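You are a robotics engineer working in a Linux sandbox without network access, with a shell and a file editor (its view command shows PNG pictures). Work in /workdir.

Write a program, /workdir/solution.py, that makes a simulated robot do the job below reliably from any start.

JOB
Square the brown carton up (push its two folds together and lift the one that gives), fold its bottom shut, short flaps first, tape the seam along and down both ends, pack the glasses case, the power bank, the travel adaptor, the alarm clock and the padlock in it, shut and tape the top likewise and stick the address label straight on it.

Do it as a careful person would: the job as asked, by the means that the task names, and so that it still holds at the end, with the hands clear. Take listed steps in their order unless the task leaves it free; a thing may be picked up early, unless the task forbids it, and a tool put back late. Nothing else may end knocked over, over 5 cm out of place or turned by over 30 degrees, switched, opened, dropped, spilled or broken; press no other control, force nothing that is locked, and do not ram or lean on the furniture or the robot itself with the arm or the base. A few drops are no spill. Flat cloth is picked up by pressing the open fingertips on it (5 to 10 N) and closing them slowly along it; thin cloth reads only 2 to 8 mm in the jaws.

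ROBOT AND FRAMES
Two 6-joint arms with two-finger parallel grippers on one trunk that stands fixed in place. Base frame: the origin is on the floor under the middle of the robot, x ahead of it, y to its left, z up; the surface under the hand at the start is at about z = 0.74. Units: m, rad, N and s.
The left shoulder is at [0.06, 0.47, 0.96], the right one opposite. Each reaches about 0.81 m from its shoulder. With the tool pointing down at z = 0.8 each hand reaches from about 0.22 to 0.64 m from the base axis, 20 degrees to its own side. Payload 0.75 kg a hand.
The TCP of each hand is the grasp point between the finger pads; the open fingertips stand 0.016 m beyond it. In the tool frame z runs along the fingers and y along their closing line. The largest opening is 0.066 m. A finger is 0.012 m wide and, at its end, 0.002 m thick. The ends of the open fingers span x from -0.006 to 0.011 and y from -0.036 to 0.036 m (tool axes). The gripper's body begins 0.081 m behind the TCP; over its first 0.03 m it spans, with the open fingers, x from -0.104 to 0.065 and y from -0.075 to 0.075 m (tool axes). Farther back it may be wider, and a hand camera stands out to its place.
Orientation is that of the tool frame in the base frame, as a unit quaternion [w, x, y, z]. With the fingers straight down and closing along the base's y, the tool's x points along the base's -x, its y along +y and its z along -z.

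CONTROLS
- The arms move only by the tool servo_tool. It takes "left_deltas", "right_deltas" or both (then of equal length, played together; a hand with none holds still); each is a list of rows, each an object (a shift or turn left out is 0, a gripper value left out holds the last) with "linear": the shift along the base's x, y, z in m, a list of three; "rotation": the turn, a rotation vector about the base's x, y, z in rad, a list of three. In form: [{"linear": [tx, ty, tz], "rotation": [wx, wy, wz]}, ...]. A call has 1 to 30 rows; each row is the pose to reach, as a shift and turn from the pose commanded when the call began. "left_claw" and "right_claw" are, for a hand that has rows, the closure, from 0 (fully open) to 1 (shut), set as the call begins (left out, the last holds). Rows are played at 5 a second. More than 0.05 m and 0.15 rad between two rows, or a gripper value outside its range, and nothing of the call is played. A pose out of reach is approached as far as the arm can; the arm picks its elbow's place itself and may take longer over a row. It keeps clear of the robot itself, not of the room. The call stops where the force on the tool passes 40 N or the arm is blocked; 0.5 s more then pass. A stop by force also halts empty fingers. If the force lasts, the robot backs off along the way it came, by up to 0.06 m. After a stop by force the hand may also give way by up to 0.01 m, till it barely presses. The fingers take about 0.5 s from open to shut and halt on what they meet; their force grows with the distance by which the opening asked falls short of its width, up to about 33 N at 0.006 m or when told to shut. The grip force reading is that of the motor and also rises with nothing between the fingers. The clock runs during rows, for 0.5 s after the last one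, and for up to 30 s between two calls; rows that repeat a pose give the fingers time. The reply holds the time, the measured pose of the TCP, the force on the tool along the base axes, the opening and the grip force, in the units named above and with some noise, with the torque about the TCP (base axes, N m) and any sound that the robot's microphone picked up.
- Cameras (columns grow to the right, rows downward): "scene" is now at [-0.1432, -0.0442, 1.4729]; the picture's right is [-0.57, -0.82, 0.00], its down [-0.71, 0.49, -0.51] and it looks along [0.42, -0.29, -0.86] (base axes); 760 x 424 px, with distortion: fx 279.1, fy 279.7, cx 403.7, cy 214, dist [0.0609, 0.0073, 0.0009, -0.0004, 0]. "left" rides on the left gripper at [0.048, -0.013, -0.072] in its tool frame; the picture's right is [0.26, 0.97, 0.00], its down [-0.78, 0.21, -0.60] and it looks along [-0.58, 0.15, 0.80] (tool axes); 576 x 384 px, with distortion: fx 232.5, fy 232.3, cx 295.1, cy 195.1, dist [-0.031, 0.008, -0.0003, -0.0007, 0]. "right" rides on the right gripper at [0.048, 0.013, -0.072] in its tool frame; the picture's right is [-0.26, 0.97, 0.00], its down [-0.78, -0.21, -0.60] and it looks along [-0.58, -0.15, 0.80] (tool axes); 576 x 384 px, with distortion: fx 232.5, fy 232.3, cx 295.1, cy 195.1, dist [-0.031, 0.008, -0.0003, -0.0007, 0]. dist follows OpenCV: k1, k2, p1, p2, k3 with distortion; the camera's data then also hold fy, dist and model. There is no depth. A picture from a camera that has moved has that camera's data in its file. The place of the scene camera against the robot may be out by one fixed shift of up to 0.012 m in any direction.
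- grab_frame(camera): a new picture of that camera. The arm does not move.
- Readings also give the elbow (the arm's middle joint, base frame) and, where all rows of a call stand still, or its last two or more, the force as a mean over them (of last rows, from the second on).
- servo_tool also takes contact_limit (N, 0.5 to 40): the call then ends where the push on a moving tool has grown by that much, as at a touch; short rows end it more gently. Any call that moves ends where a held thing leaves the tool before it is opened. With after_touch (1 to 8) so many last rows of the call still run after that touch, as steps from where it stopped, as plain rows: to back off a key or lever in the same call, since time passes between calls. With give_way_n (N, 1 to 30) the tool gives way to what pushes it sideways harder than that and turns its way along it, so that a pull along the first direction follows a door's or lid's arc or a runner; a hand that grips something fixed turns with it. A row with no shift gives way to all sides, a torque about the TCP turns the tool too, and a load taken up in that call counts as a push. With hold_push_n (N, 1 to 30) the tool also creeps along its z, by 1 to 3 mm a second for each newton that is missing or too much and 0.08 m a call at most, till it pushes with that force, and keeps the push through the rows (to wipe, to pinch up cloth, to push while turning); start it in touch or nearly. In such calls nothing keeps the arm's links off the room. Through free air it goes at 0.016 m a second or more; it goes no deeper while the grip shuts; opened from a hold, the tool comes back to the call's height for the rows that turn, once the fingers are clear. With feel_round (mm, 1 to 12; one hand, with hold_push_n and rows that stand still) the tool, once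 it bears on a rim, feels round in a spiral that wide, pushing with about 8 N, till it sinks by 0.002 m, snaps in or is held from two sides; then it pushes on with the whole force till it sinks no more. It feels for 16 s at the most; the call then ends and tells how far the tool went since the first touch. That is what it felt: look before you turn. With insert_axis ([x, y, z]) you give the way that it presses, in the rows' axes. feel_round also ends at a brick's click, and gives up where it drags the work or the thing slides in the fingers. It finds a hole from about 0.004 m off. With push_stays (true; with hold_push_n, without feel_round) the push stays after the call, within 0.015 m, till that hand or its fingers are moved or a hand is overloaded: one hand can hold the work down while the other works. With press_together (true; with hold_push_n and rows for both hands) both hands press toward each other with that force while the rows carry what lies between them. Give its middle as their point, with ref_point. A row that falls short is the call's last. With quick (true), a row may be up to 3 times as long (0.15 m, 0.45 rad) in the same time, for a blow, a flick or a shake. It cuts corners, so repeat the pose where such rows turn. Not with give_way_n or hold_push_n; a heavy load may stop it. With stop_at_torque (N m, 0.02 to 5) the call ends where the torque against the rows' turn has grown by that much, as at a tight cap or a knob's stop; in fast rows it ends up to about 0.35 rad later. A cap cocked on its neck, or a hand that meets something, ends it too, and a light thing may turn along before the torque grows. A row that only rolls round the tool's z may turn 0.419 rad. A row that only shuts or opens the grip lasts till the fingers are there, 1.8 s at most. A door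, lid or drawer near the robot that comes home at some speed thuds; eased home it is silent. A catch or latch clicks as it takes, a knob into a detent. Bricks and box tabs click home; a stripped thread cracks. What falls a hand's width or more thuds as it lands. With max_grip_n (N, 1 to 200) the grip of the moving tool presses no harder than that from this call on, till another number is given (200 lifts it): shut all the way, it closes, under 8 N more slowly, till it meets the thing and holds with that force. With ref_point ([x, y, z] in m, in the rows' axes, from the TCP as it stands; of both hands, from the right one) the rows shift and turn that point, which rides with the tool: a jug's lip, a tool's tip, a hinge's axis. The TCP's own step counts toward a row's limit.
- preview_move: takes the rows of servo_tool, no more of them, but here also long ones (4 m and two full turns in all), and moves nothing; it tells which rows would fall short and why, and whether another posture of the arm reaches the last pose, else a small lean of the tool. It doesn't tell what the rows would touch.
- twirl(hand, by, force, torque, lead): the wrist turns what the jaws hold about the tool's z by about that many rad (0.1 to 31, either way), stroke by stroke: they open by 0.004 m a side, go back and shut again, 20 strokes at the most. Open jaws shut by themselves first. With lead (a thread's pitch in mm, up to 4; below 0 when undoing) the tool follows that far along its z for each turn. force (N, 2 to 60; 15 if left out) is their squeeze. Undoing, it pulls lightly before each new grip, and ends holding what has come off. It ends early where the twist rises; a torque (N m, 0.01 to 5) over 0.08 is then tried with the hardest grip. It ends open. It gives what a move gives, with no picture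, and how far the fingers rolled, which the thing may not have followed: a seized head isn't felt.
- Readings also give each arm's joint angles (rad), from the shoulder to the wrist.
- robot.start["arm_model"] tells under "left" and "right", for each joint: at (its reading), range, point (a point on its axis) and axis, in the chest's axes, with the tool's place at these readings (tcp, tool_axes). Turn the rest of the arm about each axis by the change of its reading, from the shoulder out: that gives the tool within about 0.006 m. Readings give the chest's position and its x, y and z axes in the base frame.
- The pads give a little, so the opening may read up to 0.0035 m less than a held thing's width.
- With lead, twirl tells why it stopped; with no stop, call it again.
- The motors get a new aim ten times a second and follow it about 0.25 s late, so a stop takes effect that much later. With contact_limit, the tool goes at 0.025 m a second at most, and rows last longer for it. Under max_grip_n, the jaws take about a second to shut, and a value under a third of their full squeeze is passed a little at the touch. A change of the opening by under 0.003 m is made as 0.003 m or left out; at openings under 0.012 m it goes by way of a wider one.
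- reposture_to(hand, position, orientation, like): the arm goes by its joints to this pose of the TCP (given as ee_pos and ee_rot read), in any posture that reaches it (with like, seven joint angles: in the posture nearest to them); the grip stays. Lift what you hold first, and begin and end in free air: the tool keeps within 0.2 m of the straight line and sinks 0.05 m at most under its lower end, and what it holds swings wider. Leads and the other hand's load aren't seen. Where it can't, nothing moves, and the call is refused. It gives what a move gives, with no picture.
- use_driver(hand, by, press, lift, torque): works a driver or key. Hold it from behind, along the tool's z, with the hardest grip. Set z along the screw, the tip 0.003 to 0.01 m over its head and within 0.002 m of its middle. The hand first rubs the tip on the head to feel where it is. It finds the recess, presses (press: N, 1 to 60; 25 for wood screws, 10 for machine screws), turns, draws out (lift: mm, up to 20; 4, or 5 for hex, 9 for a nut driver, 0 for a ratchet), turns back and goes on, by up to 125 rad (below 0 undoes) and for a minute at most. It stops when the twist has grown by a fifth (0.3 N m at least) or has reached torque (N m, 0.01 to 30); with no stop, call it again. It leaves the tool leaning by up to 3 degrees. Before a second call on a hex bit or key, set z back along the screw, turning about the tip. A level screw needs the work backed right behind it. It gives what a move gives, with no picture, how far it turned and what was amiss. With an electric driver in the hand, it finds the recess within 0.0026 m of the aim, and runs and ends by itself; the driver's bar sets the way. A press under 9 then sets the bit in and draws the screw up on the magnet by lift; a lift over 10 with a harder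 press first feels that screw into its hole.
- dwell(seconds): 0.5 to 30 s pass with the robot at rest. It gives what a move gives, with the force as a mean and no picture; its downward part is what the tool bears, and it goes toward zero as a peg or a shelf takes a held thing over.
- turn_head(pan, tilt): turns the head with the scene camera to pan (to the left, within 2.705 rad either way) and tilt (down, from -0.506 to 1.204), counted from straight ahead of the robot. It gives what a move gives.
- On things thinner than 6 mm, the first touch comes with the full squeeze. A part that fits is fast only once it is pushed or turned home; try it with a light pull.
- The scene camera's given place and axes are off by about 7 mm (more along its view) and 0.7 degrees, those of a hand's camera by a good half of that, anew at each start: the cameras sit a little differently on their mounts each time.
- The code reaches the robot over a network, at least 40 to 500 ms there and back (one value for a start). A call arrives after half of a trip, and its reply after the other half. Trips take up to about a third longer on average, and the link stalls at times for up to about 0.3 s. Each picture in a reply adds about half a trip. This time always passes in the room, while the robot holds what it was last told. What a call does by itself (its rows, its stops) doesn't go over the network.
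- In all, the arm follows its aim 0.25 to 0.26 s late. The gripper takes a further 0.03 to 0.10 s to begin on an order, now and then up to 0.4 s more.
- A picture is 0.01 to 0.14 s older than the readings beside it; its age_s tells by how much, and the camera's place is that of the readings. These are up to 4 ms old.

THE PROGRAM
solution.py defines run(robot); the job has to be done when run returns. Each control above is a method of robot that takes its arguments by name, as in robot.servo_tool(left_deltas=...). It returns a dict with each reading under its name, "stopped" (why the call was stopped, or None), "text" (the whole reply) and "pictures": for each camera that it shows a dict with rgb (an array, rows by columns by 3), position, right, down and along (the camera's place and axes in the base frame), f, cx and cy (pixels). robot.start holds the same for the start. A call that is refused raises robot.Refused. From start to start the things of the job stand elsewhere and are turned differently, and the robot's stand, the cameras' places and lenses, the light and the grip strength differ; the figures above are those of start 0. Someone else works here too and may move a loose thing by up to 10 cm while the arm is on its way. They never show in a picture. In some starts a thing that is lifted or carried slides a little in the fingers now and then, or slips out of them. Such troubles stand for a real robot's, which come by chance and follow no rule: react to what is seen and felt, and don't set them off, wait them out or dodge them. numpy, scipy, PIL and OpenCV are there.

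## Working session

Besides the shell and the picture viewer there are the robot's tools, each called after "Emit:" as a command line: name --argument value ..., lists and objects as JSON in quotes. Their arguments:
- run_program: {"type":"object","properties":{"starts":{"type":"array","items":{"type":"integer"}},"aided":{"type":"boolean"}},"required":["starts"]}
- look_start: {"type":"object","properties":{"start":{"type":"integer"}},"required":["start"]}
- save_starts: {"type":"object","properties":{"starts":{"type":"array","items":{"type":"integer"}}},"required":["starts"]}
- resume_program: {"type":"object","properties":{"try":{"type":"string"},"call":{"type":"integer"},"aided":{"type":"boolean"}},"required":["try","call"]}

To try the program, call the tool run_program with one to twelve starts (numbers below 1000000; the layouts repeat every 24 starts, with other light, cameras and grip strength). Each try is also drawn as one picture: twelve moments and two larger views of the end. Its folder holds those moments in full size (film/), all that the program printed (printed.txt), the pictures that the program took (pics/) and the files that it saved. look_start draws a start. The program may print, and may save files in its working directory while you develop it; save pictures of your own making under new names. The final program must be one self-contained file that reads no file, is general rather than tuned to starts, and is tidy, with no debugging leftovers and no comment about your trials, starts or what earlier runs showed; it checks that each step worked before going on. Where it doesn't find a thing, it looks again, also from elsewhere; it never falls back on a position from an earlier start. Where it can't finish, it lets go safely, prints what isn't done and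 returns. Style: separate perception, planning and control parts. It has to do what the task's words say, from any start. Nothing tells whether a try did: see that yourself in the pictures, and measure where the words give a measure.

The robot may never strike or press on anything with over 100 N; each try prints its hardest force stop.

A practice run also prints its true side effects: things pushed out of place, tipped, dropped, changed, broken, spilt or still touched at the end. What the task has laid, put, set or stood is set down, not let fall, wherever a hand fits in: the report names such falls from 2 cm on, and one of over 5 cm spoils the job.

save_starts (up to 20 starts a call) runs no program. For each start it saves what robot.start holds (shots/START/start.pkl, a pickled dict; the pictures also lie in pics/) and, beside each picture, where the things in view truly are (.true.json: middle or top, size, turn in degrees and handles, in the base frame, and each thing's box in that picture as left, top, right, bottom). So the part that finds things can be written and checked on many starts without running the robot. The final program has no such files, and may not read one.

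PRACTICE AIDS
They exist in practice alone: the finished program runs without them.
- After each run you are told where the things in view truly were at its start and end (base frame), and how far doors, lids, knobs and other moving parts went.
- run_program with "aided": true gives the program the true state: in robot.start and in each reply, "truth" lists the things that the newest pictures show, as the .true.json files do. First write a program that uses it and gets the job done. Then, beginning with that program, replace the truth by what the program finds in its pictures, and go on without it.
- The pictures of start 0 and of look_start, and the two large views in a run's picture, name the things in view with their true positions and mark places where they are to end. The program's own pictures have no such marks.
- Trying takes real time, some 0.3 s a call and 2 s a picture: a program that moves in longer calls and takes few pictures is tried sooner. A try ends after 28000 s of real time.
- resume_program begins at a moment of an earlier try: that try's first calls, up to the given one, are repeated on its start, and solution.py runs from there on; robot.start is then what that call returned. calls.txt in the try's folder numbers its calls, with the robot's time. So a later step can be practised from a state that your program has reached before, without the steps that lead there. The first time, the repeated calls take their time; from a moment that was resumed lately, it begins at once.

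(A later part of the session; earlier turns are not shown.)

```bash
cd /workdir; cat src/00_head.py src/10_geometry.py src/20_arm.py src/25_things.py
```

```text
"""Erect, pack, tape and label a carton with two arms.

Parts, in order: geometry, arm model, perception, planning, control, the job's steps.
Lengths are in m, forces in N; angles are in degrees, except joint angles and rotation vectors (rad).
"""
from collections import namedtuple
from contextlib import suppress
from functools import partial
from itertools import product

import cv2
import numpy as np
from scipy.ndimage import minimum_filter
from scipy.sparse.csgraph import dijkstra
from scipy.spatial import ConvexHull, KDTree
from scipy.spatial.transform import Rotation

SIDES = ('left', 'right')
TABLE_Z = 0.74


class Trouble(Exception):
    """A step did not go as it should."""


class Failure(Exception):
    """A step cannot be done; trying it again is of no use."""


# ======================================================================== geometry

X, Y, Z = np.eye(3)
ZERO = np.zeros(3)
rad, deg = np.radians, np.degrees
norm = np.linalg.norm


def vec(*values):
    return np.array(values, float)


def unit(v):
    return v / norm(v)


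def sin(angle):
    return np.sin(rad(angle))


def cos(angle):
    return np.cos(rad(angle))


def wrap(angle, period=360):
    return (angle + period / 2) % period - period / 2


def heading(v):
    return deg(np.arctan2(v[1], v[0]))


def spin(rotvec):
    return Rotation.from_rotvec(rotvec).as_matrix()


def turn(axis, angle):
    return spin(axis * rad(angle))


def rotvec_of(R):
    return Rotation.from_matrix(R).as_rotvec()


def tool(head, pitch, roll=0):
    """Tool axes from the fingers' heading and pitch below level; at roll 0 the jaws close level."""
    return turn(Z, head) @ turn(Y, 90 + pitch) @ turn(Z, roll)


def shifted(pose, by):
    return pose[0] + by, pose[1]


def separation(a, b, length, angle):
    """How far two poses lie apart, counted in this length or this angle (rad), whichever gives more."""
    return max(norm(b[0] - a[0]) / length, norm(rotvec_of(b[1] @ a[1].T)) / angle)


def between(a, b, fractions):
    """Poses at these fractions of the straight way from a to b."""
    turns = spin(np.outer(fractions, rotvec_of(b[1] @ a[1].T)))
    return [(a[0] + f * (b[0] - a[0]), T @ a[1]) for f, T in zip(fractions, turns)]


class Frame:
    """A level frame on the table: W is its first axis, U the one to the left of W."""

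    def __init__(self, x, y, yaw):
        self.x, self.y, self.yaw = float(x), float(y), float(yaw)
        self.R = turn(Z, yaw)
        self.W, self.U = self.R[:, 0], self.R[:, 1]
        self.origin, self.numbers = vec(x, y, 0), vec(x, y, yaw)

    def at(self, w, u, z):
        return self.origin + self.R @ vec(w, u, z)

    def world(self, points):
        return self.origin + points @ self.R.T

    def local(self, points):
        return (points - self.origin) @ self.R

    def moved(self, w=0.0, u=0.0, yaw=0.0):
        return Frame(*self.at(w, u, 0)[:2], self.yaw + yaw)

    def pose(self, local):
        """A pose given in this frame, in the base frame."""
        return self.world(local[0]), self.R @ local[1]

    def relative(self, pose):
        """A pose given in the base frame, in this frame."""
        return self.local(pose[0]), self.R.T @ pose[1]

    def poses(self, local):
        return [self.pose(pose) for pose in local]

    def gap(self, other):
        """Distance and turn to another frame."""
        return norm(self.origin - other.origin), abs(wrap(self.yaw - other.yaw))

    def __repr__(self):
        return f'({self.x:.4f}, {self.y:.4f}, {self.yaw:.1f})'


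BASE = Frame(0, 0, 0)


class Block:
    """An upright box that stands in the arms' way."""

    def __init__(self, frame, w, u, z):
        low, high = np.array([w, u, z], float).T
        self.frame, self.centre, self.half = frame, (low + high) / 2, (high - low) / 2

    @property
    def corners(self):
        return self.frame.world(brick(*np.c_[self.centre - self.half, self.centre + self.half]))

    def distance(self, points):
        d = np.abs(self.frame.local(points) - self.centre) - self.half
        return norm(np.maximum(d, 0), axis=-1) + np.minimum(d.max(-1), 0)


def block_round(frame, points):
    """The least block round some points that are given in its frame."""
    return Block(frame, *np.c_[points.min(0), points.max(0)])


def brick(x, y, z, rounding=0.0):
    """Corner points of a box between these limits, with its edges rounded."""
    low, high = np.array([x, y, z], float).T
    signs = np.array(list(product((-1, 1), repeat=3)))
    corners = (low + high) / 2 + signs * ((high - low) / 2 - rounding)
    if not rounding:
        return corners
    bulge = np.array([unit(vec(*d)) for d in product((0, 1), repeat=3) if any(d)])
    return (corners[:, None] + rounding * signs[:, None] * bulge).reshape(-1, 3)


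def drum(x, y, radius, z):
    return np.array([(x + radius * cos(a), y + radius * sin(a), end) for a in range(0, 360, 15) for end in z])


# ======================================================================== arm model

SHOULDER = {'left': vec(0.06, 0.47, 0.96), 'right': vec(0.06, -0.47, 0.96)}
JOINT_SIGN = {'left': vec(-1, 1, 1, -1, 1, -1), 'right': vec(1, 1, 1, 1, 1, 1)}
JOINT_LOW = vec(-3.0543, -1.8151, 0.0349, -3.0543, -1.8326, -3.0543)
JOINT_HIGH = vec(3.0543, 1.2217, 3.1067, 3.0543, 2.1991, 3.0543)
ELBOW_BENT = 0.72                      # a straighter elbow misreads forces
UPPER_ARM, FOREARM, HAND = vec(0.0596, 0, 0.3), 0.3, 0.1997
FINGERTIP = vec(0.0037, 0, 0.016)
MAX_OPENING = 0.066
SAG = vec(0.011, 0.003, 0.0026, 0.013, 0.013, 0.03)          # rad per N m of the arm's own weight
GIVE = vec(0.011, 0.0038, 0.0044, 0.013, 0.013, 0.096)       # rad per N m of any other load


def about(axis, angle):
    """Rotation matrices about the y (1) or z (2) axis for an array of angles."""
    R = np.zeros(np.shape(angle) + (3, 3))
    i, j = (axis + 1) % 3, (axis + 2) % 3
    R[..., axis, axis] = 1
    R[..., i, i] = R[..., j, j] = np.cos(angle)
    R[..., j, i] = np.sin(angle)
    R[..., i, j] = -R[..., j, i]
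    return R


def chain(side, q):
    """Elbow, wrist, TCP and the six links' axes; q may hold many postures."""
    q = q * JOINT_SIGN[side]
    axes = [about(2, q[..., 0])]
    for joint, axis in enumerate((1, 1, 2, 1, 2), 1):
        axes.append(axes[-1] @ about(axis, q[..., joint]))
    elbow = SHOULDER[side] + axes[1] @ UPPER_ARM
    wrist = elbow + axes[2][..., 2] * FOREARM
    return elbow, wrist, wrist + axes[5][..., 2] * HAND, axes


def forward(side, q):
    _, _, tcp, axes = chain(side, q)
    return tcp, axes[5]


def stacked(poses):
    return np.array([p for p, _ in poses]), np.array([R for _, R in poses])


def inverse(side, p, R):
    """Both wrist postures for poses of any shape, as (..., 2, 6); out of reach the elbow comes out straight."""
    w = p - R[..., 2] * HAND - SHOULDER[side]
    upper, crook = norm(UPPER_ARM), np.arctan2(UPPER_ARM[0], UPPER_ARM[2])
    bend = np.arccos(np.clip(((w * w).sum(-1) - upper ** 2 - FOREARM ** 2) / (2 * upper * FOREARM), -1, 1))
    waist = np.arctan2(w[..., 1], w[..., 0])
    lift = (np.arctan2(np.hypot(w[..., 0], w[..., 1]), w[..., 2]) - crook
            - np.arctan2(FOREARM * np.sin(bend), upper + FOREARM * np.cos(bend)))
    M = (about(2, waist) @ about(1, lift + bend + crook)).swapaxes(-1, -2) @ R
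    both = [np.stack([waist, lift, bend + crook, np.arctan2(s * M[..., 1, 2], s * M[..., 0, 2]),
                      s * np.arccos(np.clip(M[..., 2, 2], -1, 1)), np.arctan2(s * M[..., 2, 1], -s * M[..., 2, 0])], -1)
            for s in (1, -1)]
    return np.stack(both, -2) * JOINT_SIGN[side]


def follow(pairs, q):
    """From pairs of postures (..., steps, 2, 6), those that follow on q without a jump."""
    path = []
    for pair in np.moveaxis(pairs, -3, 0):
        first, second = pair[..., 0, :], pair[..., 1, :]
        q = np.where(np.abs(first - q).sum(-1, keepdims=True) < np.abs(second - q).sum(-1, keepdims=True), first, second)
        path.append(q)
    return np.stack(path, -2)


def steadied(path):
    """A run of postures with the stretches bridged in which the wrist is nearly straight and would whirl."""
    steps = np.arange(len(path))
    kept = (np.abs(path[:, 4]) > 0.08) | (steps == 0) | (steps == steps[-1])
    return np.transpose([np.interp(steps, steps[kept], joint[kept]) for joint in path.T])


def joint_room(path):
    """How far runs of postures (..., steps, 6) keep from the joints' ends and from a straight elbow (rad)."""
    return np.minimum(np.minimum(path - JOINT_LOW, JOINT_HIGH - path).min(-1), path[..., 2] - ELBOW_BENT).min(-1)


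def largest_step(path):
    return np.abs(np.diff(path, axis=-2)).max((-1, -2), initial=0)


def slack(path):
    """The joints' room, or less where the wrist has to whirl."""
    return np.minimum(joint_room(path), 1.6 - 2 * largest_step(path))


def joint_torques(side, q, loads):
    """Torques from loads given as (point, force, number of joints that bear it)."""
    elbow, wrist, _, axes = chain(side, q)
    directions = np.array([R[:, a] for R, a in zip(axes, (2, 1, 1, 2, 1, 2))]) * JOINT_SIGN[side][:, None]
    pivots = np.array([SHOULDER[side], SHOULDER[side], elbow, wrist, wrist, wrist])
    torques = np.zeros(6)
    for point, force, n in loads:
        torques[:n] += (np.cross(point - pivots[:n], force) * directions[:n]).sum(1)
    return torques


def own_weight(side, q):
    elbow, wrist, _, axes = chain(side, q)
    masses = ((0.8, 0.3 * SHOULDER[side] + 0.7 * elbow, 2), (0.32, 0.65 * elbow + 0.35 * wrist, 3),
              (0.41, 0.17 * elbow + 0.83 * wrist, 4), (0.115, wrist + axes[5][:, 2] * 0.047, 5),
              (0.55, wrist + axes[5] @ vec(-0.012, 0, 0.1), 6))
    return joint_torques(side, q, [(point, -9.81 * mass * Z, n) for mass, point, n in masses])


def tip_at(point, R, tip=FINGERTIP):
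    """The pose that puts the middle of the fingertips at a point."""
    return point - R @ tip, R


def closure_for(opening):
    """The gripper's value for an opening; one close to the largest is made the largest."""
    return 0 if opening > MAX_OPENING - 0.005 else 1 - opening / MAX_OPENING


def hand_balls(opening=MAX_OPENING):
    """Balls (x, y, z, radius) in the tool frame that fill the gripper; the first eight are the fingers."""
    fingers = [(x, s * (opening / 2 + y), z, r) for x, y, z, r in
               ((0.004, 0.001, 0.011, 0.005), (0.003, 0.005, -0.004, 0.008),
                (0.002, 0.011, -0.024, 0.014), (0.0, 0.011, -0.05, 0.022)) for s in (1, -1)]
    rail = [(0, y, -0.093, 0.02) for y in (-0.058, -0.03, 0, 0.03, 0.058)]
    cameras = [(-0.082, 0, -0.105, 0.028), (-0.045, 0, -0.12, 0.02), (0.05, 0.01, -0.085, 0.017),
               (0.05, -0.01, -0.085, 0.017)]
    motors = [(0, 0, -0.13, 0.035), (0, 0, -0.165, 0.035), (0, 0, -0.2, 0.038)]
    return np.array(fingers + rail + cameras + motors)


def arm_balls(side, q, hand):
    """Centres (..., balls, 3) and radii of the balls that fill a whole arm."""
    elbow, wrist, tcp, axes = chain(side, q)
    links = [elbow + f * (wrist - elbow) for f in (0, 0.2, 0.4, 0.6, 0.8)]
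    links += [elbow + f * (SHOULDER[side] - elbow) for f in (0.2, 0.4)]
    centres = np.concatenate([tcp[..., None, :] + hand[:, :3] @ axes[5].swapaxes(-1, -2), np.stack(links, -2)], -2)
    return centres, np.r_[hand[:, 3], [0.04] * len(links)]


# ======================================================================== the things

BOARD = 0.0035
INNER_U, INNER_W = 0.25, 0.195                 # the carton's inside, along the seam and across it
HALF_U, HALF_W = (INNER_U + BOARD) / 2, (INNER_W + BOARD) / 2
HALF_HEIGHT, FLAP = 0.0485, 0.099
HIGH_TOP = 0.9363                              # the shut face while the carton stands on its open flaps
LOW_TOP = 0.8398                               # and while it stands on its shut bottom
FLOOR = TABLE_Z + 2 * BOARD
# places (u, depth under the top) that the tape has to cover, from the right end wall over the seam to the left one
SEAM = np.array([(-0.1285, 0.031), (-0.1285, 0.012)] + [(u, 0) for u in np.linspace(-0.116, 0.116, 12)]
                + [(0.1285, 0.012), (0.1285, 0.031)])

Item = namedtuple('Item', 'length width height rounding')
ITEMS = {'glasses case': Item(0.14, 0.052, 0.034, 0.008), 'power bank': Item(0.092, 0.048, 0.022, 0.005),
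         'travel adaptor': Item(0.048, 0.048, 0.038, 0.004), 'alarm clock': Item(0.056, 0.054, 0.025, 0.004),
         'padlock': Item(0.037, 0.038, 0.018, 0.002)}
SHACKLE = 0.027                                # how far it stands out of the padlock's body, along W

GUN_Z = 0.769                                  # the gun's middle plane while it lies on its side
GUN_MASS, GUN_CENTRE = 0.37, vec(0.03, 0, 0)
HANDLE_Y = -0.017
# the ways that the gun can rest on the table: its axes in a frame whose W runs from handle to roll, and its origin's height
GUN_RESTS = {'side': (np.eye(3), GUN_Z), 'wrong side': (turn(X, 180), GUN_Z),
             'edge': (turn(Y, -6) @ turn(X, 90), 0.786), 'back': (turn(Y, -21) @ turn(X, -90), 0.788)}
ROLLER, ROLLER_RADIUS = vec(0.143, -0.048, 0), 0.012
LABEL_Z, LABEL_LENGTH, LABEL_WIDTH = 0.815, 0.13, 0.092


def tube(shear, upper=(0, 0, 0, 0), lower=(0, 0, 0, 0)):
    """The carton's walls and flaps, with the tube's axis along z and the long walls along y.

    shear is the angle of the short walls (90 is square). The flaps' angles (0 is open, 90 shut, None left out)
    come in the order near, left, far, right.
    """
    across = INNER_W * vec(sin(shear), -cos(shear), 0)
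    ring = np.array([-INNER_U * Y, INNER_U * Y, INNER_U * Y + 2 * across, 2 * across - INNER_U * Y]) / 2 - across / 2
    panels = []
    for wall in range(4):
        a, b = ring[wall], ring[(wall + 1) % 4]
        along, half = unit(b - a), norm(b - a) / 2
        out = np.cross(Z, along)
        middle, hinge = (a + b + BOARD * out) / 2, HALF_HEIGHT - BOARD * (wall % 2)
        panels.append(middle + brick((-half, half), (-BOARD / 2, BOARD / 2), (-hinge, hinge)) @ [along, out, Z])
        for end, angle in ((Z, upper[wall]), (-Z, lower[wall])):
            if angle is not None:
                axes = [along, cos(angle) * out + sin(angle) * end, cos(angle) * end - sin(angle) * out]
                flap = brick((0.003 - half, half - 0.003), (-BOARD / 2, BOARD / 2), (0, FLAP))
                panels.append(middle + hinge * end + flap @ axes)
    return panels


def lying_carton(frame, shear):
    """The panels of the tube that lies on a long wall, whose middle is the frame's origin."""
    centre = vec(0, -INNER_W / 2 * cos(shear), TABLE_Z + BOARD + INNER_W / 2 * sin(shear))
    return [frame.world(centre + panel @ [Z, Y, -X]) for panel in tube(shear)]


def standing_carton(frame, top, upper=(0, 0, 0, 0), shear=90):
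    """The panels of the carton that stands round the frame's origin, with its upper creases below this top."""
    lower = (0, 0, 0, 0) if top == HIGH_TOP else (90, None, 90, None)
    return [frame.world(panel + (top - BOARD / 2 - HALF_HEIGHT) * Z) for panel in tube(shear, upper, lower)]


def open_carton_block(frame):
    return Block(frame, (-0.105, 0.105), (-0.132, 0.132), (0, LOW_TOP + FLAP + 0.005))


def item_solid(name):
    length, width, height, rounding = ITEMS[name]
    return brick((-length / 2, length / 2), (-width / 2, width / 2), (TABLE_Z, TABLE_Z + height), rounding)


def item_block(name, frame):
    length, width, height, _ = ITEMS[name]
    return Block(frame, (-length / 2, length / 2 + SHACKLE * (name == 'padlock')), (-width / 2, width / 2), (0, TABLE_Z + height))


def gun_solids():
    """The gun's handle and roll. Its x runs from handle to roll, its z along the roll's axis."""
    return [brick((-0.15, -0.025), (-0.028, -0.006), (-0.017, 0.017), 0.005), drum(0.04, 0.011, 0.055, (-0.024, 0.0245))]


def gun_plate():
    """The steel plate on the side that the gun normally lies on."""
    outline = (-0.038, -0.027), (-0.038, 0.027), (0.07, 0.025), (0.148, -0.04), (0.14, -0.05)
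    return np.array([(x, y, z) for x, y in outline for z in (-0.029, -0.026)])


def tape_solids():
    """The tape on the gun: the roll, the free span, and the turn round the roller."""
    span = np.array([(x, y + d, z) for x, y in ((0.0872, 0.035), (0.1323, -0.0534)) for d in (0, 0.001) for z in (-0.024, 0.024)])
    return [gun_solids()[1], span, drum(*ROLLER[:2], ROLLER_RADIUS, (-0.024, 0.024))]


def resting_gun(rest, solids):
    axes, z = GUN_RESTS[rest]
    return [solid @ axes.T + z * Z for solid in solids]


def gun_blocks(frame, rest='side'):
    parts = resting_gun(rest, [brick((-0.02, 0.157), (-0.062, 0.066), (-0.029, 0.028)),
                               brick((-0.152, 0), (-0.03, -0.004), (-0.019, 0.019))])
    return {name: block_round(frame, part) for name, part in zip(('gun', 'gun handle'), parts)}


def label_solid(z):
    return brick((-LABEL_LENGTH / 2, LABEL_LENGTH / 2), (-LABEL_WIDTH / 2, LABEL_WIDTH / 2), (z, z + 0.0005))


def feeder_block(label):
    return Block(label, (-LABEL_LENGTH / 2, 0.08), (-0.06, 0.06), (0, LABEL_Z + 0.002))
```

```bash
cd /workdir; cat src/30_camera.py src/32_calibration.py
```

```text
# ======================================================================== perception: pictures

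WHITE = 0.16, -0.13                    # in the terms of View.colours


class View:
    """A picture, and the true place of the camera that took it."""

    def __init__(self, picture, arm=None):
        self.rgb = picture['rgb'].astype(np.float32)
        self.focal, self.centre = vec(picture['f'], picture['fy']), vec(picture['cx'], picture['cy'])
        self.dist = vec(*picture['dist'])
        self.told = vec(*picture['position']), np.array([picture['right'], picture['down'], picture['along']]).T
        self.position, self.axes = self.told
        self.side, self.reading = (arm.side, arm.reading) if arm else (None, None)
        self.table_colour = None       # how this camera renders the table top

    def correct(self, mount, offsets=None):
        """Place the camera, given its turn and shift on its mount and the arm's joint offsets."""
        position, axes = self.told
        if self.side is None:
            self.position, self.axes = position + mount[3:], spin(mount[:3]) @ axes
        else:
            (p0, R0), (p, R) = forward(self.side, self.reading), forward(self.side, self.reading + offsets)
            self.position = p + R @ (R0.T @ (position - p0) + mount[3:])
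            self.axes, self.hand = R @ spin(mount[:3]) @ R0.T @ axes, (p, R)
        return self

    def project(self, points):
        local = (points - self.position) @ self.axes
        x, y = np.moveaxis(np.clip(local[..., :2] / np.maximum(local[..., 2:], 1e-3), -2, 2), -1, 0)
        k1, k2, p1, p2, k3 = self.dist
        r = x * x + y * y
        gain = 1 + r * (k1 + r * (k2 + r * k3))
        return self.centre + self.focal * np.stack([x * gain + 2 * p1 * x * y + p2 * (r + 2 * x * x),
                                                    y * gain + 2 * p2 * x * y + p1 * (r + 2 * y * y)], -1)

    def rays(self, pixels):
        flat = cv2.undistortPoints(((pixels - self.centre) / self.focal).reshape(-1, 1, 2), np.eye(3), self.dist)
        return flat.reshape(-1, 2) @ self.axes[:, :2].T + self.axes[:, 2]

    def on_level(self, pixels, z):
        """Where the rays through these pixels meet the level z."""
        rays = self.rays(pixels)
        return self.position + rays * ((z - self.position[2]) / np.minimum(rays[:, 2:], -1e-6))

    def inside(self, pixels, border=2):
        return ((pixels > border) & (pixels < vec(*self.rgb.shape[1::-1]) - 1 - border)).all(-1)

    def colours(self, pixels):
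        """Colours relative to the table's, as red over green, blue over green and brightness (logarithms)."""
        rgb = sample(self.rgb, pixels)
        r, g, b = np.moveaxis(np.log((rgb + 4) / (self.table_colour + 4)), -1, 0)
        burnt_out = rgb.min(-1) > 235
        return np.where(burnt_out, WHITE[0], r - g), np.where(burnt_out, WHITE[1], b - g), g

    def shows(self, colour, points):
        """Which of these points are in the picture and have this colour there."""
        pixels = self.project(points)
        return self.inside(pixels) & colour(*self.colours(pixels))


def sample(image, pixels):
    """An image's values at any array of pixels."""
    flat = pixels.reshape(-1, 2).astype(np.float32)
    table = np.resize(flat, (len(flat) // 1024 + 1, 1024, 2))
    values = cv2.remap(image, table, None, cv2.INTER_LINEAR).reshape(-1, *image.shape[2:])[:len(flat)]
    return values.reshape(pixels.shape[:-1] + image.shape[2:])


def level_grid(x, y, z, step):
    return np.stack(np.meshgrid(np.arange(*x, step), np.arange(*y, step), z, indexing='ij'), -1)[:, :, 0]


def table_colour(views):
    """The colour of the table top, which is the bluest large area ahead of the robot."""
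    colours = []
    for view in views:
        pixels = view.project(level_grid((0.3, 0.8), (-0.8, 0.3), TABLE_Z, 0.01))
        colours.append(sample(view.rgb, pixels[view.inside(pixels)]))
    colours = np.concatenate(colours)
    colours = colours[colours.min(1) > 75]
    blueness = np.log(colours[:, 2] / colours[:, 0])
    return np.median(colours[np.abs(blueness - np.percentile(blueness, 85)) < 0.05], 0)


def is_table(r, b, light):
    return (np.abs(r) < 0.09) & (b > -0.1) & (b < 0.15) & (light > -0.55)


def is_board(r, b, light):
    return (r > 0.22) & (b < -0.28) & (b > -1.1) & (r < 0.16 - 0.7 * b) & (light > -1.5)


def is_dark(r, b, light):
    grey = (np.abs(r - 0.17) < 0.1) & (np.abs(b + 0.1) < 0.1)
    return grey & (light < -0.35) | (np.abs(r - 0.14) < 0.2) & (np.abs(b + 0.1) < 0.2) & (light < -0.8) | (light < -1.5)


def is_white(r, b, light):
    return (np.abs(r - WHITE[0]) < 0.09) & (np.abs(b - WHITE[1]) < 0.11) & (light > -0.12)


def is_white_or_shaded(r, b, light):
    return is_white(r, b, light + 0.45)


def is_label(r, b, light):
    return is_white(r, b, light) | (r < 0.02) & (b < -0.1)


def is_purple(r, b, light):
    return (r > 0.3) & (b > 0.22)


def is_navy(r, b, light):
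    return (r < 0) & (b > 0.13) & (b - r > 0.27)


def is_navy_or_its_gloss(r, b, light):
    return is_navy(r, b, light) | (r < -0.1) & (b > -0.05) & (light > -0.05)


def is_green(r, b, light):
    return (r < -0.13) & (b < -0.25)


def is_pale_green(r, b, light):
    return (r < 0.12) & (b < -0.1) & (light > -0.1)


def is_brass(r, b, light):
    return (r > 0.15) & (r < 0.1 - 0.42 * b) & (b < np.where(light > 0.05, -0.25, -0.75))


def is_glare(r, b, light):
    return (r > 0.1) & (b < -0.08) & (light > 0.2)


def is_red_or_orange(r, b, light):
    return (r > 0.5) & (r > 0.25 - 0.35 * b) & (b < 0.1)


def is_red(r, b, light):
    return (r > 0.65) & (b < 0.1) & (b > -0.55)


def is_tape(r, b, light):
    return (r > 0.42) & (b < -0.8)


def is_bare_board(r, b, light):
    return is_board(r, b, light) & ~is_tape(r, b, light)


def is_steel(r, b, light):
    return (np.abs(r - 0.2) < 0.08) & (np.abs(b + 0.18) < 0.1) & (light > -0.45) & (light < 0.15)


def is_gun(r, b, light):
    return is_red(r, b, light) | is_tape_or_its_rim(r, b, light)


def is_tape_or_its_rim(r, b, light):
    return (r > 0.4) & (b < -0.55) & (r - b > 1.15)


def either(*colours):
    return lambda *values: np.any([colour(*values) for colour in colours], 0)


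# ======================================================================== perception: fitting shapes

def entry_depth(solid, origin, rays):
    """How far along each ray a convex solid begins; inf where the ray misses it."""
    planes = ConvexHull(solid).equations
    slope = rays @ planes[:, :3].T
    depth = -(planes[:, :3] @ origin + planes[:, 3]) / np.where(slope == 0, 1e-12, slope)
    near, far = np.where(slope < 0, depth, 0).max(1), np.where(slope >= 0, depth, np.inf).min(1)
    return np.where(near < far, near, np.inf)


def in_sight(eye, points, blocks):
    """Which points are not behind one of the blocks."""
    depths = [entry_depth(block.corners, eye, points.reshape(-1, 3) - eye).reshape(points.shape[:-1]) for block in blocks]
    return np.min([np.full(points.shape[:-1], np.inf)] + depths, 0) > 1


class Outline:
    """Points on the visible contours of convex solids, each matched with an edge in a picture.

    The edge has the solids' colour on its inner side. One with the colour `cover` on its outer side is taken for
    something in front. Contours within the silhouette count only with `inner`.
    """

    def __init__(self, view, solids, colour, reach, cover=is_dark, inner=False):
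        self.view = view
        corners = np.concatenate(solids)
        self.ends, self.share, owner = self.spread(view, solids)
        points = self.points(corners)
        pixels = view.project(points)
        along = view.project(points + 1e-4 * (corners[self.ends[:, 1]] - corners[self.ends[:, 0]])) - pixels
        self.normals = along[:, ::-1] * (1, -1) / (norm(along, axis=1, keepdims=True) + 1e-12)
        keep = view.inside(pixels, 4) & ((points - view.position) @ view.axes[:, 2] > 0.03)
        within = np.zeros(len(points), bool)
        if len(solids) > 1 and len(points):
            rays, beside = points - view.position, view.rays(pixels + 2.5 * self.normals)
            for i, solid in enumerate(solids):
                keep &= (owner == i) | (entry_depth(solid, view.position, rays) > 1 - 0.002 / norm(rays, axis=1))
                within |= (owner != i) & np.isfinite(entry_depth(solid, view.position, beside))
        keep &= inner | ~within
        self.expected = keep.sum()
        offsets = self.search(pixels[keep], self.normals[keep], within[keep], colour, cover, reach)
        keep[keep] = np.isfinite(offsets)
        self.ends, self.share, self.normals = self.ends[keep], self.share[keep], self.normals[keep]
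        self.found = pixels[keep] + offsets[np.isfinite(offsets), None] * self.normals

    @staticmethod
    def spread(view, solids):
        """For points spread round each solid's contour: the corners they lie between, where, and the solid."""
        ends, share, owner, first = [], [], [], 0
        for number, solid in enumerate(solids):
            directions = np.r_[[ZERO], solid - view.position]
            hull = ConvexHull(directions)
            touching = (hull.simplices == 0).any(1)
            pairs = np.sort(hull.simplices[touching])[:, 1:] - 1
            directions = directions[1:] / norm(directions[1:], axis=1, keepdims=True)
            backward = (np.cross(*directions[pairs.T]) * hull.equations[touching, :3]).sum(1) > 0
            pairs[backward] = pairs[backward, ::-1]
            lengths = np.r_[0, np.cumsum(norm(directions[pairs[:, 0]] - directions[pairs[:, 1]], axis=1))]
            marks = np.linspace(0, lengths[-1], int(np.clip(lengths[-1] * view.focal[0] / 4, 0, 150)), endpoint=False)
            place = np.interp(marks + lengths[-1] / 400, lengths, np.arange(len(lengths)))
            ends.append(first + pairs[place.astype(int)])
            share.append(place % 1)
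            owner.append(np.full(len(place), number))
            first += len(solid)
        return np.concatenate(ends), np.concatenate(share), np.concatenate(owner)

    def search(self, pixels, normals, within, colour, cover, reach):
        """The offset along each normal of the likeliest edge; nan where there is none."""
        steps = np.arange(-reach - 3, reach + 3.1, 0.5)
        lines = pixels[:, None] + steps[:, None] * normals[:, None]
        tangents = normals[:, None, ::-1] * (1, -1)
        rgb = sum(sample(self.view.rgb, lines + k * tangents) for k in (-1, 0, 1)) / (3 * self.view.table_colour)
        change = rgb[:, 8:-4] - rgb[:, 4:-8]
        level = change.mean(-1, keepdims=True)
        strength = np.hypot(norm(change - level, axis=-1), level[..., 0] * np.where(within, 1, 0.3)[:, None])
        values = self.view.colours(lines)
        own, covered = colour(*values), cover(*values) | ~self.view.inside(lines, 0)
        fits = own[:, 1:-11] & ~covered[:, 12:] & ~covered[:, 11:-1] & (within[:, None] | ~own[:, 11:-1])
        before, here, after = strength[:, :-2], strength[:, 1:-1], strength[:, 2:]
        peaks = fits[:, 1:-1] & (here > before) & (here >= after) & (here > 0.03)
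        score = peaks * np.minimum(here, 0.25) / (1 + (steps[7:-7] / reach) ** 2 * 2)
        best = np.arange(len(score)), score.argmax(1)
        bend = np.minimum(before[best] - 2 * here[best] + after[best], -1e-9)
        return np.where(score[best] > 0, steps[7:-7][best[1]] + 0.25 * (before[best] - after[best]) / bend, np.nan)

    def points(self, corners):
        a, b = corners[self.ends[:, 0]], corners[self.ends[:, 1]]
        return a + self.share[:, None] * (b - a)

    def errors(self, corners):
        """How many pixels the solids with these corners lie from the matched edges."""
        return ((self.view.project(self.points(corners)) - self.found) * self.normals).sum(1)


def improve(errors, values, prior, spread, tolerance, rounds=4):
    """Robust Gauss-Newton steps on errors(values), with values drawn toward a prior of this spread."""
    for _ in range(rounds):
        now = errors(values)
        slopes = np.array([errors(values + 0.01 * step) - now for step in np.diag(spread)]).T / 0.01
        weights = 1 / (1 + (now / tolerance) ** 2) ** 2 / (1.5 * tolerance) ** 2
        matrix = slopes.T @ (weights[:, None] * slopes) + np.eye(len(values))
        values = values - spread * np.linalg.solve(matrix, slopes.T @ (weights * now) + (values - prior) / spread)
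    return values


def fit(views, shape, guess, spread, colour, reaches=(8, 5, 3, 2), **options):
    """Fit the solids shape(values) to the views; gives the values and the share of the contour that agrees."""
    values, spread = vec(*guess), vec(*spread)
    for reach in reaches:
        outlines = [Outline(view, shape(values), colour, reach, **options) for view in views]

        def errors(trial):
            corners = np.concatenate(shape(trial))
            return np.concatenate([outline.errors(corners) for outline in outlines])

        values = improve(errors, values, vec(*guess), spread, reach / 2, 3)
    return values, (np.abs(errors(values)) < 1.2).sum() / max(sum(outline.expected for outline in outlines), 1)


def coverage(view, solids, colour=is_bare_board):
    """How many more pixels show a colour than background within the solids' silhouette."""
    silhouette = np.zeros(view.rgb.shape[:2], np.uint8)
    for solid in solids:
        cv2.fillConvexPoly(silhouette, cv2.convexHull((16 * view.project(solid)).astype(np.int32)), 1, shift=4)
    values = view.colours(np.argwhere(silhouette)[:, ::-1])
    return 2 * colour(*values).sum() - either(colour, is_table, is_white)(*values).sum()


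def slid_over(view, shape, guess, colour=is_bare_board):
    """A guess (x, y, yaw, ...) for the solids shape(values), slid and turned for as long as they cover more of a colour."""
    values = vec(*guess)
    steps = np.eye(3, len(guess)) * [[0.015], [0.015], [6]]
    for _ in range(20):
        values, last = max(values + np.r_[0 * steps[:1], steps, -steps], key=lambda trial: coverage(view, shape(trial), colour)), values
        if (values == last).all():
            break
    return values
# ======================================================================== perception: calibration

SCENE_SPREAD = np.r_[rad([0.6] * 3), [0.009] * 3]
OFFSET_SPREAD = rad([2.5] * 6)
MOUNT_SPREAD = np.r_[rad([0.35] * 3), [0.003] * 3]


def table_top(x0, x1, y0, y1, yaw):
    return Frame(0, 0, yaw).world(np.array([(x, y, TABLE_Z) for x in (x0, x1) for y in (y0, y1)]))


def finger_faces(side):
    """The open fingers' ends as the hand's camera sees them, in the tool frame."""
    far = np.array([(-0.0115, 0.035, -0.02), (-0.0015, 0.0336, 0.016), (0.0086, 0.0336, 0.016), (0.0151, 0.052, -0.02)])
    near = np.array([(-0.0104, 0.035, -0.02), (-0.0014, 0.0328, 0.016), (0.0092, 0.0328, 0.016), (0.0153, 0.052, -0.02)])
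    toward = 1 if side == 'right' else -1
    return far * (1, -toward, 1), near * (1, toward, 1)


class Calibration:
    """Fits the joint offsets and the camera mounts to pictures of things on the table, its edges and the fingers."""

    def __init__(self, scene, hands, table, things):
        """hands holds each side's views; things holds (frame, solids, colour, cover) by name."""
        self.scene, self.hands, self.things = scene, hands, things
        unknowns = {'scene': (np.zeros(6), SCENE_SPREAD), 'table': (table, (0.03, 0.03, 0.03, 0.03, 0.1))}
        for side in hands:
            unknowns[side, 'offsets'], unknowns[side, 'mount'] = (np.zeros(6), OFFSET_SPREAD), (np.zeros(6), MOUNT_SPREAD)
        unknowns.update({name: (thing[0].numbers, (0.03, 0.03, 5)) for name, thing in things.items()})
        self.values = {name: guess for name, (guess, _) in unknowns.items()}
        self.prior, self.spread = (np.concatenate(column) for column in zip(*unknowns.values()))

    def sights(self, vector):
        """Put everything where this vector of unknowns has it; gives (view, solids, colour, cover) for all in sight."""
        self.values = dict(zip(self.values, np.split(vector, np.cumsum([len(v) for v in self.values.values()]))))
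        targets = [(table_top(*self.values['table'])[None], is_table, is_dark)]
        targets += [(Frame(*self.values[name]).world(self.things[name][1]), *self.things[name][2:]) for name in self.things]
        views, fingers = [self.scene.correct(self.values['scene'])], []
        for side, own in self.hands.items():
            views += [view.correct(self.values[side, 'mount'], self.values[side, 'offsets']) for view in own]
            fingers += [(view, (view.hand[0] + face @ view.hand[1].T)[None], is_dark, is_dark)
                        for view in own[:3] for face in finger_faces(side)]
        return [(view, *target) for view in views for target in targets] + fingers

    def solve(self):
        """Find the values; gives the share of the matched edges that agree, for the hand that does worse."""
        vector = self.prior
        for reach in (28, 20, 14, 9, 6, 4, 3, 2):
            outlines = [Outline(view, solids, colour, reach, cover)
                        for view, solids, colour, cover in self.sights(vector)]

            def errors(trial):
                return [outline.errors(sight[1].reshape(-1, 3)) if len(outline.found) else []
                        for outline, sight in zip(outlines, self.sights(trial))]

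            vector = improve(lambda trial: np.concatenate(errors(trial)), vector, self.prior, self.spread, reach / 2, 2)
        misses = list(zip(outlines, errors(vector)))
        return min(np.mean(np.abs(np.concatenate([e for outline, e in misses if outline.view.side == side])) < 1.2)
                   for side in self.hands)
```

```bash
cd /workdir; cat src/34_finding.py src/40_route.py
```

```text
# ======================================================================== perception: finding things

# for each item: its colour, one that it shows at least in part, and one that it never shows
ITEM_LOOKS = {'glasses case': (is_purple, is_purple, is_green), 'power bank': (is_navy_or_its_gloss, is_navy, is_green),
              'travel adaptor': (is_white_or_shaded, is_white, is_green),
              'alarm clock': (either(is_green, is_white, is_pale_green), is_green, is_purple),
              'padlock': (either(is_brass, is_board, is_glare), is_brass, is_red_or_orange)}


def morphed(mask, kind, width):
    """A mask with its gaps closed or its strips removed, up to a width in cells."""
    disc = cv2.getStructuringElement(cv2.MORPH_ELLIPSE, (int(width) | 1,) * 2)
    return cv2.morphologyEx(mask.astype(np.uint8), kind, disc, borderType=cv2.BORDER_CONSTANT, borderValue=0) > 0


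def patches(view, colour, z, area, step=0.003, closing=0.0, opening=0.006):
    """The patches of a colour on the level z, without gaps and strips up to a width; largest first, as points."""
    grid = level_grid(area[:2], area[2:], z, step)
    mask = morphed(morphed(view.shows(colour, grid), cv2.MORPH_CLOSE, closing / step), cv2.MORPH_OPEN, opening / step)
    _, labels, stats, _ = cv2.connectedComponentsWithStats(mask.astype(np.uint8), connectivity=4)
    return [grid[labels == 1 + i] for i in np.argsort(-stats[1:, cv2.CC_STAT_AREA])[:30]]


def rectangle(points):
    """The least rectangle round some points: a frame with W along its longer side, its length and its width."""
    centre, (a, b), angle = cv2.minAreaRect(points[:, :2].astype(np.float32))
    return Frame(*centre, angle + 90 * (b > a)), max(a, b), min(a, b)


def find_table(view):
    """The table's edges: least and most x, least and most y, and its turn."""
    parts = patches(view, is_table, TABLE_Z, (0.1, 1.4, -1.4, 0.8), 0.005)
    points = np.concatenate([part for part in parts if len(part) > 0.15 * len(parts[0])])
    low, high = np.percentile(points, (0.3, 99.7), axis=0)
    return vec(low[0], high[0], low[1], high[1], 0)


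def find_flat_carton(view, table, near=None):
    """The frame of the flat carton, which may hang over the table's near edge; or None."""
    area = table[0] + 0.012, 0.8, table[2] + 0.02, table[3] - 0.02
    middles = [rectangle(points)[0] for points in patches(view, is_board, TABLE_Z + 0.01, area, 0.004, 0.02, 0.16)[:2]]
    guesses = [Frame(m.x, m.y, wrap(m.yaw - 90, 180)).moved(w, INNER_W / 2) for m in middles for w in (0, -0.04)]
    fits = [place([view], lying_carton(BASE, 2), guess, is_board, (0.03, 0.03, 8), reaches=(12, 8, 4, 2))
            for guess in guesses + [near] if guess]
    frame, share = max(fits, key=lambda entry: entry[1], default=(None, 0))
    return frame if share > 0.4 else None


def place(views, solids, guess, colour, spread=(0.02, 0.02, 20), **options):
    """Fit solids that stand in a frame; gives the frame and the share of their contour that agrees."""
    values, share = fit(views, lambda v: [Frame(*v).world(solid) for solid in solids], (guess.x, guess.y, guess.yaw),
                        spread, colour, **options)
    return Frame(*values), share


def pixels_for(view, length, point):
    return length * view.focal[0] / norm(point - view.position)


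def footprints(view, colour, area, height, step):
    """A grid on the table, with 1 where a thing of this colour and height may stand, -1 where not, 0 if unseen."""
    grid = level_grid(area[:2], area[2:], TABLE_Z, step)
    pixels = view.project(grid + np.multiply.outer((0.15, 0.5, 0.85), height * Z)[:, None, None])
    values, inside = view.colours(pixels), view.inside(pixels)
    own = np.array([morphed(level, cv2.MORPH_CLOSE, 0.012 / step) for level in colour(*values) & inside])
    return grid, np.where((inside & ~own & ~is_dark(*values)).any(0), -1, own.mean(0) ** 0.5).astype(np.float32)


def find_item(view, name, area, cover=(), step=0.003):
    """The frame of an item within this area of the table, but not behind the blocks `cover`; or None."""
    item, (colour, telltale, rival) = ITEMS[name], ITEM_LOOKS[name]
    grid, own = footprints(view, colour, area, item.height, step)
    telling, rivalling = (view.shows(c, grid + 0.6 * item.height * Z).astype(np.float32) for c in (telltale, rival))
    telling[own == 0] = 0.5
    allowed = in_sight(view.position, grid + item.height * Z, cover)
    extent = step * (int(item.length / 2 / step) + 8.5)
    window = level_grid((step / 2 - extent, extent), (step / 2 - extent, extent), 0, step)
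    best = 0.35, None
    for yaw in range(0, 180 if item.length > 1.5 * item.width else 90, 10):
        beyond = (np.abs(Frame(0, 0, yaw).local(window)[..., :2]) - (item.length / 2, item.width / 2)).max(-1)
        inner, ring = (part / part.sum() for part in (beyond < 0, (beyond > 0.003) & (beyond < 0.012)))
        score = allowed * (cv2.filter2D(own, -1, inner - ring) / 2 + np.minimum(cv2.filter2D(own, -1, inner) - 0.3, 0)
                           + np.minimum(3 * cv2.filter2D(telling - 3 * rivalling, -1, inner) - 0.5, 0))
        if score.max() > best[0]:
            best = score.max(), Frame(*grid.reshape(-1, 3)[score.argmax(), :2], yaw)
    if best[1] is None:
        return None
    guess = toward_shackle(view, best[1]) if name == 'padlock' else best[1]
    reach = max(pixels_for(view, 0.015, guess.at(0, 0, TABLE_Z)), 4)
    return place([view], [item_solid(name)], guess, colour, (0.012, 0.012, 8), reaches=np.geomspace(reach, 2, 5))[0]


def shows_inside(view, name, carton):
    """Whether a view from above shows an item's colour in the open carton."""
    floor = carton.world(level_grid((-0.09, 0.09), (-0.115, 0.115), FLOOR + 0.02, 0.003))
    colour = is_white_or_shaded if name == 'travel adaptor' else ITEM_LOOKS[name][1]
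    return morphed(view.shows(colour, floor), cv2.MORPH_OPEN, 3).sum() > 30


def toward_shackle(view, body):
    """The padlock's frame, turned so that W points to the steel beside its body."""
    shackle = level_grid((0.027, 0.043), (-0.012, 0.013), TABLE_Z + 0.01, 0.003).reshape(-1, 3)
    frames = [body.moved(yaw=yaw) for yaw in range(0, 360, 5)]
    r, b, light = view.colours(view.project(np.array([frame.world(shackle) for frame in frames])))
    grey = np.where((r > 0.3) | (r < 0) | (np.abs(b + 0.1) > 0.15) | (light < -1.1), 0, r - b).mean(1)
    steel = grey + 0.3 * np.where(b < -0.35, 0, np.clip(light, -0.8, 0.3)).std(1)
    return frames[np.argmax(sum(np.roll(steel, shift) for shift in range(-2, 3)))]


def find_gun(view, area):
    """The frame of the tape gun that lies on its side, or None."""
    found = [(None, 0.33)]
    for points in patches(view, is_red_or_orange, GUN_Z + 0.01, area, closing=0.03)[:2]:
        centre = points.mean(0)
        axis = np.linalg.svd(points - centre, full_matrices=False)[2][0]
        for way in (axis, -axis):
            guess = Frame(*centre[:2], heading(way) - 10).moved(w=-0.005)
            reach = max(pixels_for(view, 0.015, centre), 8)
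            found.append(place([view], resting_gun('side', gun_solids()), guess, is_gun, reaches=(reach, reach / 2, 3, 2)))
    return max(found, key=lambda result: result[1])[0]


def fit_resting_gun(view, rest, point, area):
    """How well the gun that rests this way, with its handle or its middle near a point, matches a view; and its frame."""
    plated = rest == 'wrong side'
    colour = either(is_gun, is_steel) if plated else is_gun
    body = resting_gun(rest, gun_solids() + [gun_plate()] * plated)
    whole = body + resting_gun(rest, tape_solids()[1:])

    def shape(values):
        return [Frame(*values).world(solid) for solid in whole]

    def score(values):
        on_table = (np.abs(np.clip(values[:2], area[::2], area[1::2]) - values[:2]) < 0.03).all()
        return on_table * coverage(view, shape(values), colour) / pixels_for(view, 0.1, point) ** 2

    guesses = [Frame(*point[:2], yaw).moved(w=w).numbers for yaw in range(0, 360, 20) for w in (-0.02, 0.09)]
    guess, reach = Frame(*slid_over(view, shape, max(guesses, key=score), colour)), max(pixels_for(view, 0.012, point), 6)
    frame, share = place([view], body, guess, colour, reaches=(reach, reach / 2, 3, 2))
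    handle, hub = (frame.world(resting_gun(rest, [level_grid(x, y, z, 0.005)])[0]) for x, y, z in
                   (((-0.14, -0.05), (-0.022, -0.01), 0), ((0.02, 0.06), (-0.02, 0.02), -0.029)))
    doubt = 1 - view.shows(is_red, handle).mean() + plated * (1 - view.shows(is_steel, hub).mean())
    return score(frame.numbers) + share - 0.6 * doubt - 0.4, frame


def find_fallen_gun(view, area):
    """The tape gun's frame, or None, and the way that it rests."""
    found = [(0, None, 'side')]
    for points, rest in product(patches(view, is_red, GUN_Z + 0.01, area, closing=0.03)[:2], GUN_RESTS):
        found.append((*fit_resting_gun(view, rest, points.mean(0), area), rest))
    return max(found, key=lambda result: result[0])[1:]


def find_roller(view, roller, axes, top):
    """Where the held gun's roller rests on this top, by its black end, given about where it is and the gun's axes; or None."""
    places = level_grid(*(roller[:2, None] + (-0.03, 0.03)), top + ROLLER_RADIUS, 0.001).reshape(-1, 3)

    def light(*rings):
        points = np.array([(radius * cos(angle), radius * sin(angle), 0.0255) for radius, angles in rings for angle in angles])
        return view.colours(view.project(places[:, None] + points @ axes.T))[2].mean(1)

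    contrast = light((0.016, range(-150, 60, 15))) - light((0.004, range(0, 360, 90)), (0.009, range(0, 360, 30)))
    return places[contrast.argmax()] if contrast.max() > 0.4 else None


def find_seam(view, frame, top):
    """The frame of the shut carton, set onto the dark line between its long flaps if that shows."""
    frames = [frame.moved(w, 0, yaw) for w in np.arange(-0.02, 0.02, 0.001) for yaw in np.arange(-4, 4.1, 0.4)]
    strip = level_grid((-0.006, 0.007), (-0.115, 0.04), top, 0.006)
    light = view.colours(view.project(np.array([f.world(strip) for f in frames])))[2]
    darkness = np.clip(np.minimum(light[:, 0], light[:, 2]) - light[:, 1], -0.05, 0.3).mean(1)
    return frames[darkness.argmax()] if darkness.max() > 0.04 else frame


def shows_tape(view, frame, top, number, turned=0):
    """Whether a place of the seam is yellower than the board beside it; the tall carton may be turned over by an angle."""
    u, depth = SEAM[number]
    w, middle = np.arange(-0.08, 0.081, 0.004), (TABLE_Z + top) / 2 * Z
    points = middle + (np.outer(w, X) + (0, u, top - depth) - middle) @ turn(Y, turned)
    r, b, light = view.colours(view.project(frame.world(points)))
    seen = either(is_board, is_tape)(r, b, light)
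    strip, beside = (r - b)[seen & (np.abs(w) < 0.015)], (r - b)[seen & (np.abs(w) > 0.035)]
    return len(strip) > 1 and len(beside) > 1 and np.median(strip) - np.median(beside) > 0.22


def find_label(view, z, area):
    """The frame of the label on the level z, with W along it and away from the robot; or None."""
    found = [(None, 0.4)]
    for points in patches(view, is_label, z, area, closing=0.012)[:4]:
        guess, length, width = rectangle(points)
        if 0.7 < length / LABEL_LENGTH < 1.3 and 0.7 < width / LABEL_WIDTH < 1.3:
            found.append(place([view], [label_solid(z)], Frame(guess.x, guess.y, wrap(guess.yaw, 180)), is_label,
                               cover=is_purple))
    return max(found, key=lambda result: result[1])[0]


def shows_label(view, frame):
    """Whether the label lies in this frame on its feeder."""
    points = frame.world(level_grid((-0.02, 0.05), (-0.035, 0.036), LABEL_Z, 0.005))
    return view.shows(is_label, points).mean() > 0.3


def find_card(view, table, label):
    """A block round the card that stands at the back of the table, or None."""
    feeder = label.world(brick((-0.08, 0.09), (-0.07, 0.07), (TABLE_Z, LABEL_Z + 0.01)))
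    for points in patches(view, is_white, TABLE_Z, (0.6, 1.0, table[2] + 0.1, table[3] - 0.1), closing=0.02)[:1]:
        points = points[np.isinf(entry_depth(feeder, view.position, points - view.position))]
        if len(points) > 1000:
            corners = points[ConvexHull(points[:, :2]).vertices]
            edges = np.roll(corners, -1, 0) - corners
            foot = np.argmax(-edges[:, 1] - np.abs(edges[:, 0]))
            frame = Frame(*corners[foot, :2], heading(edges[foot]) + 90)
            w, u, _ = frame.local(points).T
            return Block(frame, (-0.005, 0.15), (u[w < 0.04].min() - 0.01, u[w < 0.04].max() + 0.01), (0, 1.02))
    return None


# ======================================================================== planning

JOINT_REACH = vec(0.5, 0.5, 0.4, 0.15, 0.2, 0.1)      # about how far the hand goes per rad of each joint
ROBOT_BODY = [Block(BASE, (-0.5, 0.18), (-0.59, 0.59), (0, 0.835))] + [
    Block(Frame(0.06, y, 0), (-0.07, 0.06), (-0.06, 0.06), (0, 1.0)) for y in (0.47, -0.47)]


def clearance(side, q, hand, blocks, other=None):
    """Least distance of the arm from the blocks and from the other arm's balls, for each posture."""
    centres, radii = arm_balls(side, q, hand)
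    gaps = np.min([block.distance(centres) for block in blocks], 0) - radii
    if other is not None:
        apart = norm(centres[..., None, :] - other[0], axis=-1) - other[1]
        gaps = np.minimum(gaps, apart.min(-1) - radii)
    return gaps.min(-1)


def filled_in(poses, step=0.03, angle=0.12):
    """The straight ways between poses, cut into short steps."""
    dense = [poses[0]]
    for a, b in zip(poses, poses[1:]):
        n = int(separation(a, b, step, angle)) + 1
        dense += between(a, b, np.arange(1, n + 1) / n)
    return dense


def best_postures(side, p, R, now=None):
    """For motions given as poses (..., steps), the slack and the postures with the better of the two wrist postures."""
    pairs = inverse(side, p, R)
    paths = follow(pairs[..., None, :, :, :], pairs[..., 0, :, :])
    room = slack(paths)
    merit = room if now is None else np.minimum(room, 0.15) - 0.002 * np.abs(paths[..., 0, :] - now).sum(-1)
    first = merit[..., 0] > merit[..., 1]
    return np.where(first, room[..., 0], room[..., 1]), np.where(first[..., None, None], paths[..., 0, :, :], paths[..., 1, :, :])


def ways_out(side, q):
    """Postures with the hand drawn up or back from where it is in the posture q."""
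    p, R = forward(side, q)
    steps = np.array([length * unit(up * Z - back * R[:, 2]) for up, back in ((1, 0), (1, 1), (0, 1)) for length in (0.04, 0.1)])
    return follow(inverse(side, (p + steps)[:, None], R), q)[:, 0]


def leg(a, b):
    """The corners of the way between two postures. The wrist passes straight only while all other joints stand still."""
    if a[4] * b[4] >= 0:
        return np.array([a, b])
    straight = a + (b - a) * a[4] / (a[4] - b[4])
    return np.array([a, *(straight + np.clip(end[4], -0.25, 0.25) * np.eye(6)[4] for end in (a, b)), b])


def plan_route(side, start, goal, gap, margin):
    """Postures from start to goal whose joining legs keep gap(postures) above the margin."""
    ends = np.array([start, goal])
    gaps_at_ends = gap(ends)

    def free(q):
        away = norm((q[:, None] - ends) * JOINT_REACH, axis=-1)
        return gap(q) > np.minimum(margin, (gaps_at_ends - 0.002 + 0.2 * away).min(1))

    def leg_is_free(*postures):
        corners = leg(*postures)
        return all(free(np.linspace(a, b, int(norm((b - a) * JOINT_REACH) / 0.012) + 2)).all()
                   for a, b in zip(corners, corners[1:]))

    if leg_is_free(start, goal):
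        return leg(start, goal)
    random = np.random.default_rng(0)
    nodes, new, tested = ends, np.r_[ways_out(side, start), ways_out(side, goal)], {(0, 1): False}
    for spread in (0.12, 0.25, 0.4, 0.6, 0.9):
        along = np.clip(random.uniform(-0.4, 1.4, (90, 1)), 0, 1)
        noise = random.normal(size=(90, 6)) * vec(0.6, 1, 1, 0.7, 1, 0.5) - vec(0, 0.8, 0, 0, 0, 0)
        new = np.clip(np.r_[new, start + along * (goal - start) + spread * noise], JOINT_LOW + 0.1, JOINT_HIGH - 0.1)
        new = new[(new[:, 2] > ELBOW_BENT) & (np.abs(new[:, 4]) > 0.25)]
        nodes, new = np.r_[nodes, new[free(new)]], new[:0]
        cost = norm((nodes[:, None] - nodes) * JOINT_REACH, axis=-1) + 0.05
        for (i, j), is_free in tested.items():
            if not is_free:
                cost[i, j] = cost[j, i] = np.inf
        for _ in range(250):
            length, previous = dijkstra(cost, indices=1, return_predecessors=True)
            if not np.isfinite(length[0]):
                break
            route = [0]
            while route[-1] != 1:
                route.append(previous[route[-1]])
            for i, j in zip(route, route[1:]):
                edge = min(i, j), max(i, j)
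                if edge not in tested:
                    tested[edge] = leg_is_free(nodes[i], nodes[j])
                if not tested[edge]:
                    cost[i, j] = cost[j, i] = np.inf
                    break
            else:
                return np.concatenate([[start]] + [leg(*nodes[[i, j]])[1:] for i, j in zip(route, route[1:])])
    if margin > 0.005:
        return plan_route(side, start, goal, gap, margin / 3)
    raise Trouble(f'the {side} arm finds no free way')




def paced(side, route, pace):
    """Postures along a route, one for each row; the hand pauses for a row at each corner."""
    rows, fractions = [], np.linspace(0, 1, 41)
    for a, b in zip(route, route[1:]):
        p, R = forward(side, np.linspace(a, b, 41))
        turns = norm(rotvec_of(R[1:] @ R[:-1].transpose(0, 2, 1)), axis=1)
        steps = np.maximum(np.maximum(norm(np.diff(p, axis=0), axis=1) / 0.04, turns / 0.12), np.abs(b - a).max() / 8)
        steps = np.cumsum(np.r_[0, steps / pace + 1e-6])
        marks = np.linspace(0, steps[-1], int(steps[-1]) + 2)[1:]
        rows += [a + f * (b - a) for f in np.interp(marks, steps, fractions)] + [b]
    return rows[:-1]
```

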